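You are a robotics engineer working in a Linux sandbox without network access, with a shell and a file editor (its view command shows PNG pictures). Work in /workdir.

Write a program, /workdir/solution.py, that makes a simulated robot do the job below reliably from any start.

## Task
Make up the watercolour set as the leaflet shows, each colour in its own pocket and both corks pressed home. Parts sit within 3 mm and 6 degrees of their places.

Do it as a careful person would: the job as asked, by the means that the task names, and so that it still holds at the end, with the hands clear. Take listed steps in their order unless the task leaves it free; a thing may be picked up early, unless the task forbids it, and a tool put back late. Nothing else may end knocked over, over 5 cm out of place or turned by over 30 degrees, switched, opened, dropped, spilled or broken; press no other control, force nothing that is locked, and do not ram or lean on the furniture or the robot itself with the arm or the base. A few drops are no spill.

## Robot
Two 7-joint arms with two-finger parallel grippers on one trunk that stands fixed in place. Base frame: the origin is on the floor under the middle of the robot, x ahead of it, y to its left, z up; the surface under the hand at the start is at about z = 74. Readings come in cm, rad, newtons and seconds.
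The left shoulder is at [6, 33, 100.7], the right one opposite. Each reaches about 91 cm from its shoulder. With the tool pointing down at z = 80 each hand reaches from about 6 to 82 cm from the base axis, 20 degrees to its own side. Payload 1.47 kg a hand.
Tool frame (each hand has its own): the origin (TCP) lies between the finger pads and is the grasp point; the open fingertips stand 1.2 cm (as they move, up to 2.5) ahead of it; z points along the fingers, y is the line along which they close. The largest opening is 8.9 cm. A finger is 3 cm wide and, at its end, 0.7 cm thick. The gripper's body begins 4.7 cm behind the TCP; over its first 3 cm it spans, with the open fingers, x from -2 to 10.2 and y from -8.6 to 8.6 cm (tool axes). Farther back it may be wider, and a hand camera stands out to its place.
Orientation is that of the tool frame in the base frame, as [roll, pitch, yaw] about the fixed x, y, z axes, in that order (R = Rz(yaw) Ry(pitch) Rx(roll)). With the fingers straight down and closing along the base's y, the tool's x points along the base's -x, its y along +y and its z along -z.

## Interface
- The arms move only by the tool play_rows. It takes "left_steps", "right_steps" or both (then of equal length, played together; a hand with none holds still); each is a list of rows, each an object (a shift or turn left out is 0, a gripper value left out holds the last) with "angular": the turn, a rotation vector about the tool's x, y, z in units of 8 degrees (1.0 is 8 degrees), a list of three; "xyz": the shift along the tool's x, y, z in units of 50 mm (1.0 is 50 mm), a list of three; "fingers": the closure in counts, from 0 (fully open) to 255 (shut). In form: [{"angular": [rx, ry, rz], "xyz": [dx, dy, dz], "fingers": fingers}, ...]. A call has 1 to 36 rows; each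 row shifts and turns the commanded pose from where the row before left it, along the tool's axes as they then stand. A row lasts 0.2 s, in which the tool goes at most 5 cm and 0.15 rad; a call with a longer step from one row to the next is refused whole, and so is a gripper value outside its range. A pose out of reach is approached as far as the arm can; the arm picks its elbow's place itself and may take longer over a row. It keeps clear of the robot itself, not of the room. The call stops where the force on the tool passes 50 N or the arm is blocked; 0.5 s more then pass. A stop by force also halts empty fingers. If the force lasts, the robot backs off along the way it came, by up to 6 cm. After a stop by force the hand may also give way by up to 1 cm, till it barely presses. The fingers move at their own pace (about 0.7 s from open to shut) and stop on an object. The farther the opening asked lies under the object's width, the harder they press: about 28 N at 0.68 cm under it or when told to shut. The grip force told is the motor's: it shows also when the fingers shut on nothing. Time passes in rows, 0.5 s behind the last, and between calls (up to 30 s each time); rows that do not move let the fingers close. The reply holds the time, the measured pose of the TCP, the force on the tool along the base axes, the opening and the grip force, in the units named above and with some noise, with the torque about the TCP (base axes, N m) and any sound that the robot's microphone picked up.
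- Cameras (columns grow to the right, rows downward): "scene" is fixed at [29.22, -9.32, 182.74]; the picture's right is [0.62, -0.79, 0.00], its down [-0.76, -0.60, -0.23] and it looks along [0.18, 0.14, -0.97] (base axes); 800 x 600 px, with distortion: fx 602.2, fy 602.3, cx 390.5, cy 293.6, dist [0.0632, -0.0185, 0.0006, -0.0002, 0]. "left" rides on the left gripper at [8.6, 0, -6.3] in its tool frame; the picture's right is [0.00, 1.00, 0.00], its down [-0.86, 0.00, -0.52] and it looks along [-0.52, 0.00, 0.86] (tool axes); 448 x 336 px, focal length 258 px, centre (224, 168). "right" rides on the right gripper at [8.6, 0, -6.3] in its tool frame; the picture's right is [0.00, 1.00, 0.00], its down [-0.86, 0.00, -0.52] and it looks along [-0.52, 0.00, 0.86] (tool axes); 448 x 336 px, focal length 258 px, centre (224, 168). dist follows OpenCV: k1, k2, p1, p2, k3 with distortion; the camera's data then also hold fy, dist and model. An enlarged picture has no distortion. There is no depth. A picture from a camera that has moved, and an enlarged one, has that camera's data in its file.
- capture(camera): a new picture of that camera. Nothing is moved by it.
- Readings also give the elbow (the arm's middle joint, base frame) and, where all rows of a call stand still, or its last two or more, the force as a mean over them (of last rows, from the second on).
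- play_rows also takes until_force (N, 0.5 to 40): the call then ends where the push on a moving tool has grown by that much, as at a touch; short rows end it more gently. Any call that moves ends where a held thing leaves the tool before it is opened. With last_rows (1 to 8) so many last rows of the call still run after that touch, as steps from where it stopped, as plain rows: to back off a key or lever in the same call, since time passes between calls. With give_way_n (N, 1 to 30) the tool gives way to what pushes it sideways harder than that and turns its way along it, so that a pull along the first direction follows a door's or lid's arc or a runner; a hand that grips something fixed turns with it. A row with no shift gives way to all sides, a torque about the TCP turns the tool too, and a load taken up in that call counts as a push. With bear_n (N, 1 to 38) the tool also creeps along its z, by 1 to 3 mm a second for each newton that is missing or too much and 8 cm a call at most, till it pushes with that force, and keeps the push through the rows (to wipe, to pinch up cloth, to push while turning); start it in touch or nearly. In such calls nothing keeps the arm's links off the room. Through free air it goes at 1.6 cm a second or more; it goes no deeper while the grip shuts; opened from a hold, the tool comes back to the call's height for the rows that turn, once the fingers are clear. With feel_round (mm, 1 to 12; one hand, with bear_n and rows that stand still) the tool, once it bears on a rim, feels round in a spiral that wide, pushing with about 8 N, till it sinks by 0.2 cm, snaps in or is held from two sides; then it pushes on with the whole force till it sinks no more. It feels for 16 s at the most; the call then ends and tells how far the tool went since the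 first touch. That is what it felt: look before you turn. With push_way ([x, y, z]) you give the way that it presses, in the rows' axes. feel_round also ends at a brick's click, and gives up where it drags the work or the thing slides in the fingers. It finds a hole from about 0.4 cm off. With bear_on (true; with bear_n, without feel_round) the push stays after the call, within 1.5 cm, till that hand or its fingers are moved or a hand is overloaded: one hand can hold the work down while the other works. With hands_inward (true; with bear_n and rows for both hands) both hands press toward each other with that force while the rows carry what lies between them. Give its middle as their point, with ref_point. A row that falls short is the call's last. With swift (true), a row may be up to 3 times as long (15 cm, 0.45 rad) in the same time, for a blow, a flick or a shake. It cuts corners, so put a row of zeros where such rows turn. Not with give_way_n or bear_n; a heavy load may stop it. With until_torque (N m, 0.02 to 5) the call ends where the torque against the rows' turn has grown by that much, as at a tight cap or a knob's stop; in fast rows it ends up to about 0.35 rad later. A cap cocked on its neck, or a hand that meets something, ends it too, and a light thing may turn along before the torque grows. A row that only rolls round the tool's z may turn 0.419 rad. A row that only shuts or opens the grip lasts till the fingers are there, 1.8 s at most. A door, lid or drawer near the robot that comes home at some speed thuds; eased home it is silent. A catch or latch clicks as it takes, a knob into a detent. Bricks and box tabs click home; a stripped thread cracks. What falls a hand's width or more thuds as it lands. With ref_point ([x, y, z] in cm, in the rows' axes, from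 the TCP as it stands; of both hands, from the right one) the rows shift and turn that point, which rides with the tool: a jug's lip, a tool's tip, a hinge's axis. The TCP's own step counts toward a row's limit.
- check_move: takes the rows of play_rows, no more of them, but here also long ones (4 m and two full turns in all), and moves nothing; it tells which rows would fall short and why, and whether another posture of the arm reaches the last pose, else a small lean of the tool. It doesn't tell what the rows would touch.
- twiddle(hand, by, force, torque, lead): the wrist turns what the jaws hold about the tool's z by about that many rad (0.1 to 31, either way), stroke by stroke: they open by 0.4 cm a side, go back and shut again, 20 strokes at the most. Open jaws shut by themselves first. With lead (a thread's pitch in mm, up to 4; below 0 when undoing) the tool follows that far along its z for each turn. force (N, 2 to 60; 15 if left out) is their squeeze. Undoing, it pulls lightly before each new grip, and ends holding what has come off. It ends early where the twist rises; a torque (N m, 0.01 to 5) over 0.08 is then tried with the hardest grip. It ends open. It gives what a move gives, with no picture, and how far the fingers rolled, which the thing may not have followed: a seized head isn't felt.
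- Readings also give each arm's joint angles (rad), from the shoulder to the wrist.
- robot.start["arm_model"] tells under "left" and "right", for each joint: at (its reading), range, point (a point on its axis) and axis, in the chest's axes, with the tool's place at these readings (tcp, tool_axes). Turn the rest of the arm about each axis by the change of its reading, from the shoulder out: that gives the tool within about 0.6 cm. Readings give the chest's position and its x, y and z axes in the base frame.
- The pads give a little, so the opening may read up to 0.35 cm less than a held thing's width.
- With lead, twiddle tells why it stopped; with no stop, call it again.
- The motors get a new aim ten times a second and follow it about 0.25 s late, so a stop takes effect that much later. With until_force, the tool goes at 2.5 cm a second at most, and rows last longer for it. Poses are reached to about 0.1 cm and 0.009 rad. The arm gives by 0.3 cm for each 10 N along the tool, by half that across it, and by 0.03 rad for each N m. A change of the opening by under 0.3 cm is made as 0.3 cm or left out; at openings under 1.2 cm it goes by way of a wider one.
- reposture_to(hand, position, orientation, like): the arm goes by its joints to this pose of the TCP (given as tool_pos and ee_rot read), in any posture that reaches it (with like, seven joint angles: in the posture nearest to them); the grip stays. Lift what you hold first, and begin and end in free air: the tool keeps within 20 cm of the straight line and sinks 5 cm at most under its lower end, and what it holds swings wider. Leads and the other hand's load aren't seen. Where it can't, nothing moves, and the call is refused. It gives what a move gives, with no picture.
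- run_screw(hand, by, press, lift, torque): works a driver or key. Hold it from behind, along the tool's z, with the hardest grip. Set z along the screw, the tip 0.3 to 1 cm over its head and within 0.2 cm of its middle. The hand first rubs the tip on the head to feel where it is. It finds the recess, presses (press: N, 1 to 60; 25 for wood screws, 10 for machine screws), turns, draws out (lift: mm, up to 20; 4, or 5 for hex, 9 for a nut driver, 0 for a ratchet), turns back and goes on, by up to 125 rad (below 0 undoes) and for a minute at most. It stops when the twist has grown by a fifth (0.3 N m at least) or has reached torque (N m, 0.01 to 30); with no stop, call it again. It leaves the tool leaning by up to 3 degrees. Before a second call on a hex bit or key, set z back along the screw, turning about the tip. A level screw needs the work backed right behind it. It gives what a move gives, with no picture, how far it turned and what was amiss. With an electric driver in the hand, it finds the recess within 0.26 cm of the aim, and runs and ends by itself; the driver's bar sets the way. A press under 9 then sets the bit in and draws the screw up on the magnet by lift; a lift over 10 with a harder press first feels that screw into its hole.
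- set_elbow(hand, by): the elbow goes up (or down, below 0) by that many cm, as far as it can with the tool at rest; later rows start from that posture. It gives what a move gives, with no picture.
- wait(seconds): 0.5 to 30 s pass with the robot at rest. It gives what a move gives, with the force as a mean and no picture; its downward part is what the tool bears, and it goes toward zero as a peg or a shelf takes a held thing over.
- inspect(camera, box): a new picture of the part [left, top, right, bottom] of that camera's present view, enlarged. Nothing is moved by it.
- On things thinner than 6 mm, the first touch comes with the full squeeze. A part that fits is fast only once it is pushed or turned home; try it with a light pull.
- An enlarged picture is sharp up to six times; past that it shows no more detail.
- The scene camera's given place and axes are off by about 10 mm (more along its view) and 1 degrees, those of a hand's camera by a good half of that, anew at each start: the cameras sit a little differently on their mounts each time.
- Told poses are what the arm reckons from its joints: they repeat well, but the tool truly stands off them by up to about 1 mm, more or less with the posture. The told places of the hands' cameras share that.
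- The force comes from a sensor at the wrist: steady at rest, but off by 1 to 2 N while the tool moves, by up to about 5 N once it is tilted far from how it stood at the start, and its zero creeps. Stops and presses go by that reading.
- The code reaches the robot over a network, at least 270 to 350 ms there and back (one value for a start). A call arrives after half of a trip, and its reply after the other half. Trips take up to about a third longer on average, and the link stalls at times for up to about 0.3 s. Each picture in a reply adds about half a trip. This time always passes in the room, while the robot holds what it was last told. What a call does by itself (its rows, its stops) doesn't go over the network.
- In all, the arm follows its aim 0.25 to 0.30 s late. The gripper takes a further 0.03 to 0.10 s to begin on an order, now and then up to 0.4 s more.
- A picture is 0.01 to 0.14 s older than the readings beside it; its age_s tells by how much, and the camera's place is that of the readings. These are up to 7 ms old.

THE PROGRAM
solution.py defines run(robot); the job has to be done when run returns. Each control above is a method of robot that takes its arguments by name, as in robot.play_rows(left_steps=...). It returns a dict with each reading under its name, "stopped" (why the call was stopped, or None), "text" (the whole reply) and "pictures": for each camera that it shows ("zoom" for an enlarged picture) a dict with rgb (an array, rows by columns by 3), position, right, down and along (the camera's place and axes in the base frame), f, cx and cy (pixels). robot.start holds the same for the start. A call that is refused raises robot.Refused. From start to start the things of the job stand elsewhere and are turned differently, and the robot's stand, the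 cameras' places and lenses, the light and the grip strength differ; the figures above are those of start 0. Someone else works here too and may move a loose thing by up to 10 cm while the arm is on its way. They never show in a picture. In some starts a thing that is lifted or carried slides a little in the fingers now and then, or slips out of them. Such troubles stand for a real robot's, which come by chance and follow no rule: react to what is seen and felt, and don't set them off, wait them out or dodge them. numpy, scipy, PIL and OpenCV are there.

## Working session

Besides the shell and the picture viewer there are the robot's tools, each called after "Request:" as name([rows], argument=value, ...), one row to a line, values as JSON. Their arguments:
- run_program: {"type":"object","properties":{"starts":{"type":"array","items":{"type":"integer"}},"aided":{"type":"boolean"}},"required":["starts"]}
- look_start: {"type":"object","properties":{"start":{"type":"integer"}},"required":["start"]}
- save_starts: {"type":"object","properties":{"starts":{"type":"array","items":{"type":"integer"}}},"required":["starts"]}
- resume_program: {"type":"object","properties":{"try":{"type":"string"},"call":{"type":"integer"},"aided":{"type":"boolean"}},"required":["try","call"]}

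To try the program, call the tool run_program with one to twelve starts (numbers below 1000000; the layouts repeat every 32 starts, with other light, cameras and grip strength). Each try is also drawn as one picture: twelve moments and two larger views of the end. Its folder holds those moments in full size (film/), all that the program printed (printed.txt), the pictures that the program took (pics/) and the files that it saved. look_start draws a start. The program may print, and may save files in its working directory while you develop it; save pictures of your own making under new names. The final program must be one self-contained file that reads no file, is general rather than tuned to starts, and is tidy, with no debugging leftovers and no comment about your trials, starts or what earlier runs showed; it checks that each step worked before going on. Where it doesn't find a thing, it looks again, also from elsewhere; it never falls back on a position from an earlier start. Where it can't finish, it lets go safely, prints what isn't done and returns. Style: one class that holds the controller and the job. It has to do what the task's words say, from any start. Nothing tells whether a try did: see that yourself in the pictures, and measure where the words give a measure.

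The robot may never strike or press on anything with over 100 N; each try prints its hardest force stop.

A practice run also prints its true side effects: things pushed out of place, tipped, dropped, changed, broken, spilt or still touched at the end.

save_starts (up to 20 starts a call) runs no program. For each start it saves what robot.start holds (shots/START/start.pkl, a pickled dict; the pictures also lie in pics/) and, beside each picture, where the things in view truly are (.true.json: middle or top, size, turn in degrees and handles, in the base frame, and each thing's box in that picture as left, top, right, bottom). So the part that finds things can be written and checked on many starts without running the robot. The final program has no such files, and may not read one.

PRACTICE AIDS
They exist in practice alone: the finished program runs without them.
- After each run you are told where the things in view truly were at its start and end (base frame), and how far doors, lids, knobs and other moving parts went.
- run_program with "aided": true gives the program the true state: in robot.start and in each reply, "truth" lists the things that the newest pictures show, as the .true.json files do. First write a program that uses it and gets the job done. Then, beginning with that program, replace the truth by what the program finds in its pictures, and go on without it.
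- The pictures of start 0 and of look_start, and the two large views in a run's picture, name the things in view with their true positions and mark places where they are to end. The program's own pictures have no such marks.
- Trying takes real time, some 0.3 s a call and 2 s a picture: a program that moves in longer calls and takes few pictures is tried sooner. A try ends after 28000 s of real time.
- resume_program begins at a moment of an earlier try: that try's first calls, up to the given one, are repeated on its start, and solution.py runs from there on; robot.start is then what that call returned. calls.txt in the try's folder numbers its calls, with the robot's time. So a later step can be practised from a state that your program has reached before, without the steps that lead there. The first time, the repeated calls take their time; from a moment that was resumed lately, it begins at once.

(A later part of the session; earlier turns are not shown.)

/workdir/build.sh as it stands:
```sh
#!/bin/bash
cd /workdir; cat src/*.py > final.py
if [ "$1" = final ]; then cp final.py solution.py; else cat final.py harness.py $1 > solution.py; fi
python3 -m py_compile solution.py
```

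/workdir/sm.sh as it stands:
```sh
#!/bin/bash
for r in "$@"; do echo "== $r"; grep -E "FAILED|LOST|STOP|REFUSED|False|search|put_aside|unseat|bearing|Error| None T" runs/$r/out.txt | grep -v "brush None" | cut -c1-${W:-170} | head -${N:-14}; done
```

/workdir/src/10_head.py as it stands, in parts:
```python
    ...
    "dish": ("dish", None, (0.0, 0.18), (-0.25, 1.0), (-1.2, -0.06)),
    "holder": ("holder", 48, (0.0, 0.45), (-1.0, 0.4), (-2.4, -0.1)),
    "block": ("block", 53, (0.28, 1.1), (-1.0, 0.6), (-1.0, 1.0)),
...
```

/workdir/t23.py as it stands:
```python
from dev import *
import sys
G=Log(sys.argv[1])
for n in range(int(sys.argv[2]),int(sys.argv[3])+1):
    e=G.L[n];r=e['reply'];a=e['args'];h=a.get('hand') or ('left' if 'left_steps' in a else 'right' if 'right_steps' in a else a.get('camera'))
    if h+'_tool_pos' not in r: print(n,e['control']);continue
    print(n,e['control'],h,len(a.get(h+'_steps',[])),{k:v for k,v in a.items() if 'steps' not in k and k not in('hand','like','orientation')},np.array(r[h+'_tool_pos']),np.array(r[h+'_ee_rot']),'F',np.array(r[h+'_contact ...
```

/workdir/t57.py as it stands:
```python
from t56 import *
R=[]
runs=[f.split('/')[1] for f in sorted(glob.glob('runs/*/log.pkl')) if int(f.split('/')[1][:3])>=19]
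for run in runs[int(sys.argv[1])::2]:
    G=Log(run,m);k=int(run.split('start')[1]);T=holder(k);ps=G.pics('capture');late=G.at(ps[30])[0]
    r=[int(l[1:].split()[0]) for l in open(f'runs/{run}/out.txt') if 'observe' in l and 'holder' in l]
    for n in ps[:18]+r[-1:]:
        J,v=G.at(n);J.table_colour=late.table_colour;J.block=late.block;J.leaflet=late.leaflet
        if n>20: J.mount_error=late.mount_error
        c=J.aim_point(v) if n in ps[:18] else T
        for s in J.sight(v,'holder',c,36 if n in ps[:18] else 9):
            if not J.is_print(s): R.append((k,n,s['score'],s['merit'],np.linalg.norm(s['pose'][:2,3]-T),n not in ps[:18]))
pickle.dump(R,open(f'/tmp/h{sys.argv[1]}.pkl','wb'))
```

View /tmp/s.png

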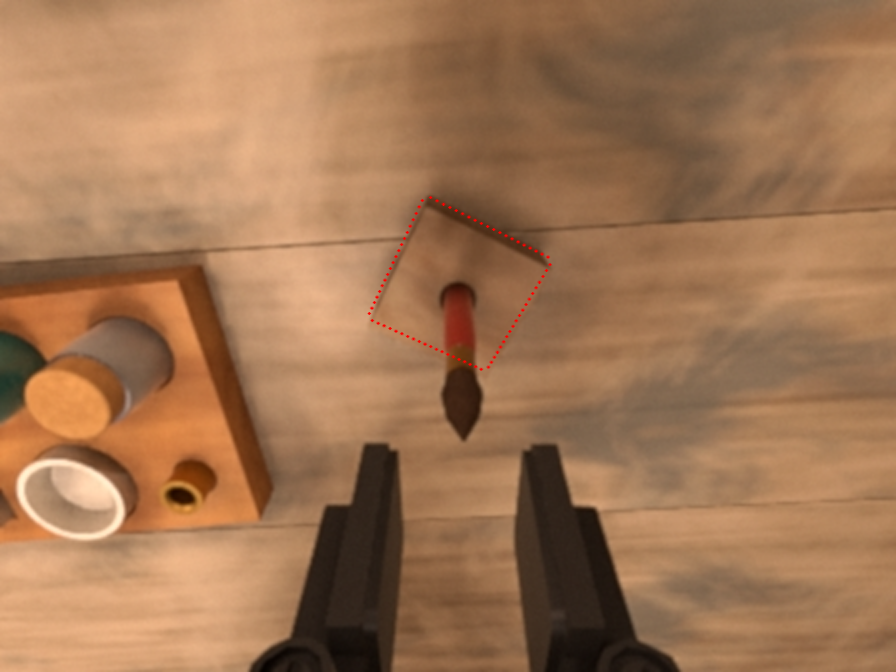

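```bash
cd /workdir; cat t58.py; python3 t58.py; sed -i 's/"holder": ("holder", 48,/"holder": ("holder", None,/' src/10_head.py; (python3 t57.py 0 & python3 t57.py 1; wait); python3 t58.py
```

```text
import pickle,numpy as np
np.set_printoptions(suppress=True,precision=2,linewidth=200)
k,n,sc,me,d,close=np.array(pickle.load(open('/tmp/h0.pkl','rb'))+pickle.load(open('/tmp/h1.pkl','rb'))).T
true=(d<2)&(n<20)|(d<.7);false=d>4
print(len(k),true.sum(),'score',np.percentile(sc[true],[0,5,25,50]))
print('false top',np.c_[k,n,sc,me][false][np.argsort(sc[false])[-5:]].tolist());print('near',np.c_[k,n,sc,me,d][~true&~false].round(2).tolist())
print('best per run',np.sort([sc[true&(k==a)&(n<20)].max(initial=0) for a in np.unique(k)]))
print('count',np.sort([(true&(k==a)&(close==0)).sum() for a in np.unique(k)]))
print('close',np.sort(sc[(close>0)&true]),np.sort(d[(close>0)&true]))
306 238 score [0.42 0.46 0.62 0.74]
false top [[55.0, 21.0, 0.5106424689292908, 0.275584824501522], [15.0, 40.0, 0.538875937461853, 0.32470729565009093], [68.0, 8.0, 0.541242241859436, 0.4532903775572777], [1090.0, 44.0, 0.54701167345047, 0.3008564203977585], [1002.0, 23.0, 0.7514459490776062, 0.5166190899908543]]
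near [[65.0, 10.0, 0.49, 0.29, 2.25], [65.0, 12.0, 0.62, 0.51, 2.04]]
best per run [0.67 0.68 0.69 0.71 0.71 0.71 0.73 0.75 0.76 0.77 0.78 0.78 0.78 0.79 0.79 0.8  0.8  0.81 0.81 0.83 0.85 0.86 0.88 0.88 0.89 0.91 0.96 1.   1.02 1.02 1.03 1.06 1.09 1.11 1.11]
count [ 2  2  2  2  3  3  3  3  3  4  4  4  4  5  5  5  5  5  5  5  6  6  7  7  7  7  8  8  9  9  9  9 10 10 19]
close [0.55 0.67 0.7  0.7  0.72 0.75 0.76 0.77 0.78 0.78 0.78 0.79 0.79 0.8  0.81 0.81 0.82 0.82 0.82 0.83 0.83 0.86 0.86 0.87 0.88 0.89 0.89 0.91 0.91 0.92 0.92 0.93 0.95] [0.   0.01 0.02 0.02 0.02 0.03 0.04 0.04 0.05 0.05 0.06 0.07 0.07 0.07 0.09 0.09 0.1  0.1  0.1  0.1  0.11 0.11 0.11 0.12 0.15 0.15 0.2  0.26 0.45 0.5  0.55 0.57 0.64]
333 240 score [0.42 0.46 0.62 0.74]
false top [[15.0, 40.0, 0.538875937461853, 0.32470729565009093], [68.0, 8.0, 0.541242241859436, 0.4532903775572777], [1074.0, 15.0, 0.5430396199226379, 0.33261176720261576], [1090.0, 44.0, 0.54701167345047, 0.3008564203977585], [1002.0, 23.0, 0.7514459490776062, 0.5166190899908543]]
near [[65.0, 10.0, 0.49, 0.29, 2.25], [65.0, 12.0, 0.62, 0.51, 2.04]]
best per run [0.67 0.68 0.69 0.71 0.71 0.71 0.73 0.75 0.76 0.77 0.78 0.78 0.78 0.79 0.79 0.8  0.8  0.81 0.81 0.83 0.85 0.86 0.88 0.88 0.89 0.91 0.96 1.   1.02 1.02 1.03 1.06 1.09 1.11 1.11]
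count [ 2  2  2  3  3  3  3  3  3  4  4  4  4  5  5  5  5  5  5  5  6  6  7  7  7  7  8  8  9  9  9  9 10 10 19]
close [0.55 0.67 0.7  0.7  0.72 0.74 0.75 0.76 0.77 0.78 0.78 0.78 0.79 0.79 0.8  0.81 0.81 0.82 0.82 0.82 0.83 0.83 0.86 0.86 0.87 0.88 0.89 0.89 0.91 0.91 0.92 0.92 0.93 0.95] [0.   0.01 0.02 0.02 0.02 0.03 0.04 0.04 0.05 0.05 0.06 0.07 0.07 0.07 0.09 0.09 0.1  0.1  0.1  0.1  0.11 0.11 0.11 0.12 0.15 0.15 0.2  0.26 0.45 0.49 0.5  0.55 0.57 0.64]
```

```bash
cd /workdir; ./build.sh; df -h /workdir | tail -1
```

```text
/dev/vda        252G  5.6G   76G   7% /
```

Request:
run_program(starts=[1008,1045,121,124,126,107])

```text
start 1008: the program ran to its end; ended at 569 s after 271 calls; force stops 0; side effects: none; picture: runs/028_start1008/film.png
truly, at the start (base frame, cm): beech paint block middle [63.3, -10.3, 76.1], turned 88.0 degrees; yellow paint pan middle [43.7, 17.5, 74.9], turned -49.0 degrees; orange paint pan middle [62.0, 10.3, 74.9], turned -53.0 degrees; red paint pan middle [54.9, 14.0, 74.9], turned 145.0 degrees; pink paint pan middle [71.1, 11.5, 74.9], turned 39.0 degrees; purple paint pan middle [47.6, -14.3, 74.9], turned 120.0 degrees; blue paint pan middle [54.8, 24.4, 74.9], turned -145.0 degrees; green paint pan middle [47.3, 2.0, 74.9], turned 152.0 degrees; black paint pan middle [72.1, 19.1, 74.9], turned 1.0 degrees; teal water jar middle [53.4, -45.8, 76.0], turned -10.0 degrees; grey water jar middle [55.5, -34.5, 76.0], turned -106.0 degrees; mixing dish middle [47.9, -23.6, 74.9], turned -162.0 degrees; wash brush middle [77.8, -35.4, 80.9], turned -71.0 degrees; cork stopper middle [62.4, -29.6, 75.0], turned -79.0 degrees; cork stopper middle [62.2, -47.1, 75.0], turned -36.0 degrees; drilled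 brush block middle [77.8, -35.4, 75.5], turned -71.0 degrees
truly, at the end (base frame, cm): beech paint block middle [63.4, -10.3, 76.1], turned 88.0 degrees; yellow paint pan middle [59.6, -21.8, 76.7], turned -92.0 degrees; orange paint pan middle [59.8, -17.8, 76.7], turned -91.0 degrees; red paint pan middle [59.9, -13.8, 76.7], turned -91.0 degrees; pink paint pan middle [60.0, -9.8, 76.7], turned -92.0 degrees; purple paint pan middle [66.4, -22.0, 76.7], turned 88.0 degrees; blue paint pan middle [66.6, -18.0, 76.7], turned -91.0 degrees; green paint pan middle [66.7, -14.0, 76.7], turned -91.0 degrees; black paint pan middle [66.8, -10.0, 76.7], turned -92.0 degrees; teal water jar middle [60.0, -4.6, 77.8], turned 62.0 degrees; grey water jar middle [60.1, 1.4, 77.8], turned -57.0 degrees; mixing dish middle [67.2, -4.0, 76.7], turned -119.0 degrees; wash brush middle [67.3, 2.0, 82.1], turned -39.0 degrees; cork stopper middle [60.1, 1.4, 80.0], turned -95.0 degrees; cork stopper middle [60.0, -4.6, 80.0], turned 6.0 degrees; drilled brush block middle [77.8, -35.4, 75.5], turned -71.0 degrees
The set is made up.

start 1045: the program ran to its end; ended at 639 s after 305 calls; force stops 0; side effects: none; picture: runs/028_start1045/film.png
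truly, at the start (base frame, cm): beech paint block middle [68.6, -10.9, 76.1], turned -87.0 degrees; yellow paint pan middle [54.9, -5.1, 74.9], turned -122.0 degrees; orange paint pan middle [78.5, 21.3, 74.9], turned -63.0 degrees; red paint pan middle [61.8, 9.8, 74.9], turned 120.0 degrees; pink paint pan middle [52.3, 37.0, 74.9], turned -80.0 degrees; purple paint pan middle [47.4, 22.1, 74.9], turned -41.0 degrees; blue paint pan middle [65.4, 28.7, 74.9], turned 83.0 degrees; green paint pan middle [82.2, 3.2, 74.9], turned 105.0 degrees; black paint pan middle [48.5, 27.9, 74.9], turned -117.0 degrees; teal water jar middle [63.3, -33.7, 76.0], turned -87.0 degrees; grey water jar middle [66.5, -48.0, 76.0], turned 167.0 degrees; mixing dish middle [55.9, -12.3, 74.9], turned 16.0 degrees; wash brush middle [74.9, -37.7, 80.9], turned -120.0 degrees; cork stopper middle [62.0, -39.1, 75.0], turned -93.0 degrees; cork stopper middle [50.6, -19.5, 75.0], turned 153.0 degrees; drilled brush block middle [74.9, -37.7, 75.5], turned -120.0 degrees
truly, at the end (base frame, cm): beech paint block middle [68.7, -10.9, 76.1], turned -87.0 degrees; yellow paint pan middle [71.5, 0.8, 76.7], turned -87.0 degrees; orange paint pan middle [71.7, -3.1, 76.7], turned -87.0 degrees; red paint pan middle [71.9, -7.1, 76.7], turned 93.0 degrees; pink paint pan middle [72.2, -11.1, 76.7], turned -87.0 degrees; purple paint pan middle [64.7, 0.6, 76.7], turned -87.0 degrees; blue paint pan middle [64.9, -3.4, 76.7], turned -87.0 degrees; green paint pan middle [65.1, -7.5, 76.7], turned 93.0 degrees; black paint pan middle [65.4, -11.5, 76.7], turned -87.0 degrees; teal water jar middle [72.6, -16.3, 77.8], turned -135.0 degrees; grey water jar middle [72.9, -22.3, 77.8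], turned -125.0 degrees; mixing dish middle [65.4, -17.4, 76.7], turned 49.0 degrees; wash brush middle [65.7, -23.5, 82.1], turned -107.0 degrees; cork stopper middle [72.6, -16.3, 80.0], turned -72.0 degrees; cork stopper middle [72.9, -22.3, 80.0], turned 145.0 degrees; drilled brush block middle [74.9, -37.9, 75.5], turned -120.0 degrees
The set is made up.

start 121: the program ran to its end; ended at 518 s after 258 calls; force stops 0; side effects: none; picture: runs/028_start121/film.png
truly, at the start (base frame, cm): beech paint block middle [62.2, 3.9, 76.1], turned -96.0 degrees; yellow paint pan middle [57.6, 26.1, 74.9], turned -113.0 degrees; orange paint pan middle [42.8, 40.3, 74.9], turned -96.0 degrees; red paint pan middle [74.3, 5.9, 74.9], turned 85.0 degrees; pink paint pan middle [67.5, 55.6, 74.9], turned 105.0 degrees; purple paint pan middle [41.5, 12.1, 74.9], turned 168.0 degrees; blue paint pan middle [44.4, 33.8, 74.9], turned -174.0 degrees; green paint pan middle [45.9, 26.2, 74.9], turned 61.0 degrees; black paint pan middle [50.9, 50.0, 74.9], turned 123.0 degrees; teal water jar middle [76.0, -13.3, 76.0], turned -111.0 degrees; grey water jar middle [71.6, -22.2, 76.0], turned 136.0 degrees; mixing dish middle [45.3, -7.7, 74.9], turned 38.0 degrees; wash brush middle [60.6, -17.9, 80.9], turned -95.0 degrees; cork stopper middle [52.4, -30.0, 75.0], turned -139.0 degrees; cork stopper middle [62.5, -27.6, 75.0], turned 2.0 degrees; drilled brush block middle [60.6, -17.9, 75.5], turned -95.0 degrees
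truly, at the end (base frame, cm): beech paint block middle [62.3, 3.9, 76.1], turned -96.0 degrees; yellow paint pan middle [66.8, 15.0, 76.7], turned -96.0 degrees; orange paint pan middle [66.4, 11.0, 76.7], turned 84.0 degrees; red paint pan middle [66.0, 7.1, 76.7], turned 84.0 degrees; pink paint pan middle [65.6, 3.1, 76.7], turned -96.0 degrees; purple paint pan middle [60.1, 15.8, 76.7], turned -96.0 degrees; blue paint pan middle [59.6, 11.7, 76.7], turned 84.0 degrees; green paint pan middle [59.3, 7.7, 76.7], turned -96.0 degrees; black paint pan middle [58.9, 3.8, 76.7], turned 84.0 degrees; teal water jar middle [65.3, -2.0, 77.8], turned -69.0 degrees; grey water jar middle [64.7, -8.0, 77.8], turned -180.0 degrees; mixing dish middle [58.1, -2.1, 76.7], turned 51.0 degrees; wash brush middle [57.4, -8.1, 82.1], turned -85.0 degrees; cork stopper middle [65.3, -2.0, 80.0], turned -116.0 degrees; cork stopper middle [64.7, -8.0, 80.0], turned 33.0 degrees
The set is made up.

start 124: the program ran to its end; ended at 549 s after 273 calls; force stops 0; side effects: none; picture: runs/028_start124/film.png
truly, at the start (base frame, cm): beech paint block middle [60.0, -1.4, 76.1], turned -87.0 degrees; yellow paint pan middle [78.3, 14.1, 74.9], turned 171.0 degrees; orange paint pan middle [61.2, 38.9, 74.9], turned 146.0 degrees; red paint pan middle [47.3, 20.4, 74.9], turned -69.0 degrees; pink paint pan middle [48.2, 50.6, 74.9], turned 125.0 degrees; purple paint pan middle [71.8, -5.0, 74.9], turned -126.0 degrees; blue paint pan middle [53.4, 39.3, 74.9], turned 74.0 degrees; green paint pan middle [41.4, 21.2, 74.9], turned 4.0 degrees; black paint pan middle [61.5, 17.8, 74.9], turned -130.0 degrees; teal water jar middle [67.1, -27.1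, 76.0], turned -156.0 degrees; grey water jar middle [42.6, 2.5, 76.0], turned 119.0 degrees; mixing dish middle [46.4, -5.8, 74.9], turned 44.0 degrees; wash brush middle [73.7, -16.5, 80.9], turned -60.0 degrees; cork stopper middle [41.7, -34.7, 75.0], turned 43.0 degrees; cork stopper middle [65.2, -36.9, 75.0], turned 170.0 degrees
truly, at the end (base frame, cm): beech paint block middle [60.0, -1.4, 76.1], turned -87.0 degrees; yellow paint pan middle [62.9, 10.4, 76.7], turned 93.0 degrees; orange paint pan middle [63.1, 6.4, 76.7], turned 93.0 degrees; red paint pan middle [63.3, 2.4, 76.7], turned -87.0 degrees; pink paint pan middle [63.5, -1.7, 76.7], turned 93.0 degrees; purple paint pan middle [56.0, 10.1, 76.7], turned -87.0 degrees; blue paint pan middle [56.3, 6.0, 76.7], turned -87.0 degrees; green paint pan middle [56.5, 2.0, 76.7], turned -87.0 degrees; black paint pan middle [56.7, -1.9, 76.7], turned 93.0 degrees; teal water jar middle [64.0, -6.8, 77.8], turned -108.0 degrees; grey water jar middle [64.3, -12.8, 77.8], turned 124.0 degrees; mixing dish middle [56.8, -7.9, 76.7], turned 67.0 degrees; wash brush middle [57.1, -14.0, 82.1], turned -53.0 degrees; cork stopper middle [64.3, -12.8, 80.0], turned 49.0 degrees; cork stopper middle [64.0, -6.8, 80.0], turned -163.0 degrees
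The set is made up.

start 126: the program ran to its end; ended at 548 s after 262 calls; force stops 0; side effects: none; picture: runs/028_start126/film.png
truly, at the start (base frame, cm): beech paint block middle [67.7, -9.8, 76.1], turned -93.0 degrees; yellow paint pan middle [53.2, -7.0, 74.9], turned -44.0 degrees; orange paint pan middle [62.4, 9.6, 74.9], turned -108.0 degrees; red paint pan middle [67.8, 30.0, 74.9], turned -151.0 degrees; pink paint pan middle [62.4, 15.5, 74.9], turned -94.0 degrees; purple paint pan middle [53.9, -14.9, 74.9], turned 154.0 degrees; blue paint pan middle [45.4, -13.5, 74.9], turned -1.0 degrees; green paint pan middle [77.2, 36.3, 74.9], turned 141.0 degrees; black paint pan middle [59.7, 29.2, 74.9], turned -93.0 degrees; teal water jar middle [81.9, -27.5, 76.0], turned -170.0 degrees; grey water jar middle [53.5, -24.4, 76.0], turned -17.0 degrees; mixing dish middle [72.5, -59.3, 74.9], turned 86.0 degrees; wash brush middle [61.6, -33.5, 80.9], turned -53.0 degrees; cork stopper middle [79.0, -16.6, 75.0], turned -168.0 degrees; cork stopper middle [52.2, -36.8, 75.0], turned -164.0 degrees; drilled brush block middle [61.6, -33.5, 75.5], turned -53.0 degrees
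truly, at the end (base frame, cm): beech paint block middle [67.7, -9.8, 76.1], turned -93.0 degrees; yellow paint pan middle [71.8, 1.6, 76.7], turned -93.0 degrees; orange paint pan middle [71.5, -2.4, 76.7], turned -93.0 degrees; red paint pan middle [71.3, -6.4, 76.7], turned -93.0 degrees; pink paint pan middle [71.1, -10.4, 76.7], turned -93.0 degrees; purple paint pan middle [64.9, 2.0, 76.7], turned 87.0 degrees; blue paint pan middle [64.7, -2.0, 76.7], turned 87.0 degrees; green paint pan middle [64.6, -6.0, 76.7], turned 87.0 degrees; black paint pan middle [64.3, -10.0, 76.7], turned 87.0 degrees; teal water jar middle [71.1, -15.6, 77.8], turned -174.0 degrees; grey water jar middle [70.8, -21.6, 77.8], turned 29.0 degrees; mixing dish middle [63.8, -16.0, 76.7], turned 154.0 degrees; wash brush middle [63.5, -22.0, 82.1], turned -42.0 degrees; cork stopper middle [70.8, -21.6, 80.0], turned -170.0 degrees; cork stopper middle [71.1, -15.6, 80.0], turned -144.0 degrees; drilled brush block middle [61.6, -33.1, 75.5], turned -53.0 degrees
The set is made up.

start 107: the program ran to its end; ended at 555 s after 276 calls; force stops 0; side effects: none; picture: runs/028_start107/film.png
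truly, at the start (base frame, cm): beech paint block middle [67.7, -6.5, 76.1], turned -94.0 degrees; yellow paint pan middle [65.1, 39.4, 74.9], turned -82.0 degrees; orange paint pan middle [69.5, 31.6, 74.9], turned -116.0 degrees; red paint pan middle [55.9, -17.8, 74.9], turned -109.0 degrees; pink paint pan middle [61.5, 19.0, 74.9], turned -65.0 degrees; purple paint pan middle [61.3, 32.3, 74.9], turned 161.0 degrees; blue paint pan middle [64.6, 12.1, 74.9], turned 81.0 degrees; green paint pan middle [54.0, 9.7, 74.9], turned 30.0 degrees; black paint pan middle [58.5, 43.8, 74.9], turned -57.0 degrees; teal water jar middle [58.9, -36.4, 76.0], turned 93.0 degrees; grey water jar middle [55.0, -6.3, 76.0], turned -16.0 degrees; mixing dish middle [56.3, -47.2, 74.9], turned -159.0 degrees; wash brush middle [78.2, -33.1, 80.9], turned -104.0 degrees; cork stopper middle [48.2, 7.5, 75.0], turned 163.0 degrees; cork stopper middle [83.0, -16.6, 75.0], turned 151.0 degrees
truly, at the end (base frame, cm): beech paint block middle [67.8, -6.5, 76.1], turned -94.0 degrees; yellow paint pan middle [71.9, 4.8, 76.7], turned -94.0 degrees; orange paint pan middle [71.7, 0.8, 76.7], turned -94.0 degrees; red paint pan middle [71.4, -3.2, 76.7], turned -93.0 degrees; pink paint pan middle [71.1, -7.2, 76.7], turned -94.0 degrees; purple paint pan middle [65.2, 5.2, 76.7], turned 86.0 degrees; blue paint pan middle [64.9, 1.3, 76.7], turned 87.0 degrees; green paint pan middle [64.6, -2.7, 76.7], turned -94.0 degrees; black paint pan middle [64.3, -6.7, 76.7], turned -94.0 degrees; teal water jar middle [71.1, -12.3, 77.8], turned 145.0 degrees; grey water jar middle [70.7, -18.3, 77.8], turned -2.0 degrees; mixing dish middle [63.8, -12.7, 76.7], turned -97.0 degrees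; wash brush middle [63.4, -18.6, 82.1], turned -90.0 degrees; cork stopper middle [71.1, -12.3, 80.0], turned 136.0 degrees; cork stopper middle [70.7, -18.3, 80.0], turned 151.0 degrees
The set is made up.
```

```bash
cd /workdir; ./sm.sh 028_start1008 028_start1045 028_start121 028_start124 028_start126 028_start107
```

```text
== 028_start1008
[266 557s] is_seated yellow pan False
[266 557s] is_seated orange pan False
== 028_start1045
[169 389s]     bearing_point [ 1.54  1.25 -0.  ]
[188 423s]     bearing_point [ 1.98  0.33 -0.  ]
[207 456s]     bearing_point [ 1.63  0.59 -0.  ]
[278 587s]     bearing_point [ 2.58  0.82 -0.  ]
[300 627s] is_seated yellow pan False
== 028_start121
[253 504s] is_seated purple pan False
== 028_start124
[64 143s]     holding LOST 4.41
[65 144s]   take orange pan False 4.41
[65 144s] pick orange pan False 4.41 None
== 028_start126
[259 540s] is_seated purple pan False
[259 540s] is_seated yellow pan False
== 028_start107
[107 220s]     STOP play_rows stopped in row 7 (left hand): the held thing left the tool; the commanded pose is now the measured one
[107 220s]   travel FAILED left [65.09  5.51 82.42 -1.63  0.  ] [63.34 18.33 82.51 -1.01 -0.  ] (-0.58 0.99 1.17 1.61 -0.96 1.21 -0.22)
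[108 222s]   holding LOST 4.40
[108 222s] insert purple pan False 
[271 542s] is_seated yellow pan False
```

View /workdir/runs/028_start1008/film.png

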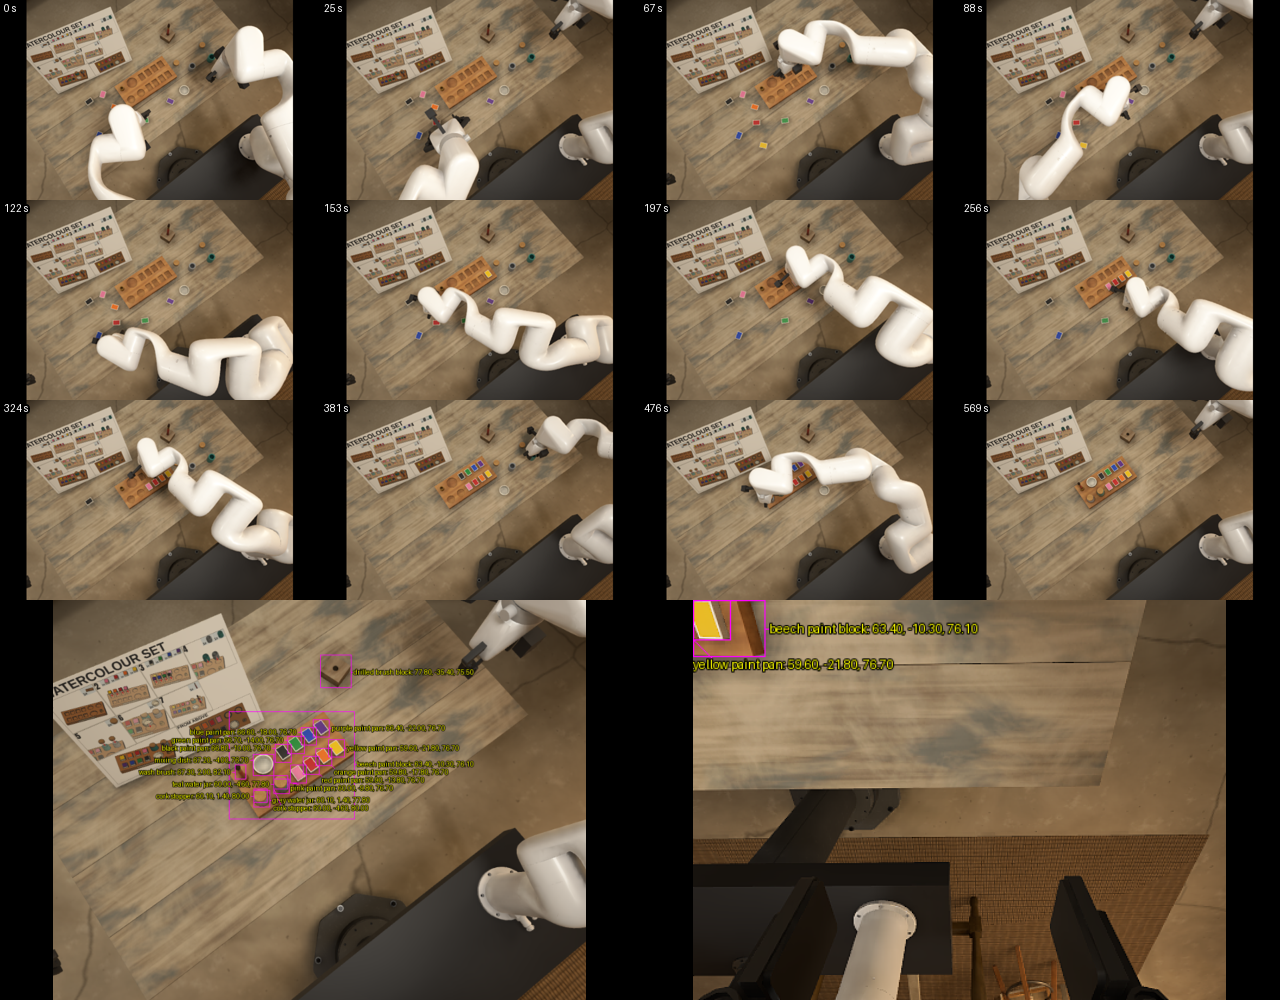

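```bash
cd /workdir; sed -n 24,52p runs/028_start124/out.txt | cut -c1-260; python3 t23.py 028_start124 59 70
```

```text
[44 101s] survey
[44 101s] plan yellow pan {cost:1.58 hand:left grasp:{turn:0.00 tilt:0.31 height:0.95 ahead:0.62 width:3.60} play:1.40 heading:-0.16 put_heading:-1.52 goal:None}
[46 110s]   observe (yellow pan <78.31 14.05 74.00 y170.3 t0.0> )
[50 118s]   take yellow pan True 3.60
[50 118s] pick yellow pan True 3.60 (yellow pan <-1.02 0.00 3.58 y-180.0 t18.0>)
[52 121s]   locate_load True [-1.05 -0.02  3.66] (-0.95 -0.00 0.30) <62.79 10.23 79.04 y92.6 t0.4> 
[53 121s]   locate_block True <59.93 -1.48 73.87 y-87.2 t0.1> 
[55 129s]   lower_in yellow pan True -0.05
[58 132s]   locate_block True <59.95 -1.48 73.85 y-87.2 t0.0> 
[58 132s] insert yellow pan True 
[58 132s] plan orange pan {cost:0.50 hand:left grasp:{turn:0.00 tilt:0.00 height:0.95 ahead:0.00 width:3.60} play:1.40 heading:-0.59 put_heading:-1.52 goal:None}
[60 136s]   observe (orange pan <61.19 38.77 74.00 y145.6 t0.0> )
[64 143s]     holding LOST 4.41
[65 144s]   take orange pan False 4.41
[65 144s] pick orange pan False 4.41 None
[75 172s]     fit_fallen orange pan 0.80 [56.03 31.79 74.9 ] [0. 0. 1.]
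[75 172s]   examine orange pan [56.07 31.91 74.9 ] ([56.03 31.79 74.9 ] [0. 0. 1.]) 
[75 172s] retrieve orange pan True 29.78
[75 172s] plan orange pan {cost:1.25 hand:left grasp:{turn:0.00 tilt:0.00 height:0.95 ahead:0.00 width:3.60} play:1.40 heading:-0.59 put_heading:-1.52 goal:None}
[77 180s]   observe (orange pan <56.05 31.80 74.00 y147.0 t0.0> )
[81 187s]   take orange pan True 3.60
[81 187s] pick orange pan True 3.60 (orange pan <-0.00 0.00 3.38 y-180.0 t0.0>)
[83 190s]   locate_load True [-0.07 -0.01  3.48] (-1.00 -0.00 -0.00) <62.96 6.37 78.94 y92.7 t0.3> 
[84 190s]   locate_block True <59.92 -1.48 73.85 y-87.3 t0.1> 
[86 197s]   lower_in orange pan True -0.05
[89 200s]   locate_block True <59.91 -1.49 73.85 y-87.2 t0.1> 
[89 200s] insert orange pan True 
[89 200s] plan red pan {cost:0.61 hand:left grasp:{turn:0.00 tilt:0.00 height:0.95 ahead:0.00 width:3.60} play:1.40 heading:-1.20 put_heading:-1.52 goal:None}
[91 204s]   observe (red pan <47.31 20.32 74.00 y111.5 t0.0> )
59 play_rows left 13 {} [61.36 38.91 82.36] [ 3.14  0.   -0.59] F [ 0.1  0.2 -0.2] op 4.99 q [-1.06  0.94  1.23  1.79 -0.97  1.17 -0.11] 
60 capture
61 play_rows left 1 {} [61.27 38.85 81.39] [ 3.14  0.   -0.6 ] F [ 0.3  0.1 -0.2] op 4.99 q [-1.06  0.95  1.21  1.8  -0.98  1.15 -0.11] 
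62 play_rows left 9 {'until_force': 5} [61.22 38.82 77.46] [ 3.14  0.   -0.6 ] F [ 0.7  0.  -0.4] op 4.99 q [-1.02  0.99  1.13  1.81 -1.03  1.08 -0.09] 
63 play_rows left 1 {} [61.21 38.84 77.48] [ 3.14  0.   -0.6 ] F [ 0.7 -0.1 -0.4] op 2.81 q [-1.02  0.99  1.13  1.81 -1.03  1.08 -0.09] 
64 play_rows left 1 {} [61.21 38.84 77.48] [ 3.14  0.   -0.6 ] F [ 0.6 -0.2 -0.4] op 4.41 q [-1.02  0.99  1.13  1.81 -1.03  1.08 -0.09] 
65 play_rows left 2 {} [61.28 38.89 82.52] [-3.14  0.   -0.6 ] F [ 0.3 -0.4 -0.4] op 4.41 q [-1.07  0.93  1.22  1.79 -0.96  1.16 -0.12] 
66 play_rows left 11 {} [62.63 38.97 98.55] [ 3.14 -0.32  0.1 ] F [ 0.2  0.1 -0.6] op 8.87 q [-1.38  0.58  1.49  1.92 -0.77  0.95  0.5 ] 
67 capture
68 play_rows left 19 {} [55.78 29.78 86.63] [ 3.14 -0.   -1.72] F [ 0.5 -0.1 -0.3] op 8.87 q [-1.15  0.99  1.52  1.99 -1.04  1.31 -0.97] 
69 capture
70 play_rows left 13 {} [58.03 30.69 86.6 ] [ 3.14  0.   -0.62] F [ 0.7  0.2 -0.3] op 8.87 q [-1.06  0.82  1.35  1.92 -0.88  1.18  0.  ] 
```

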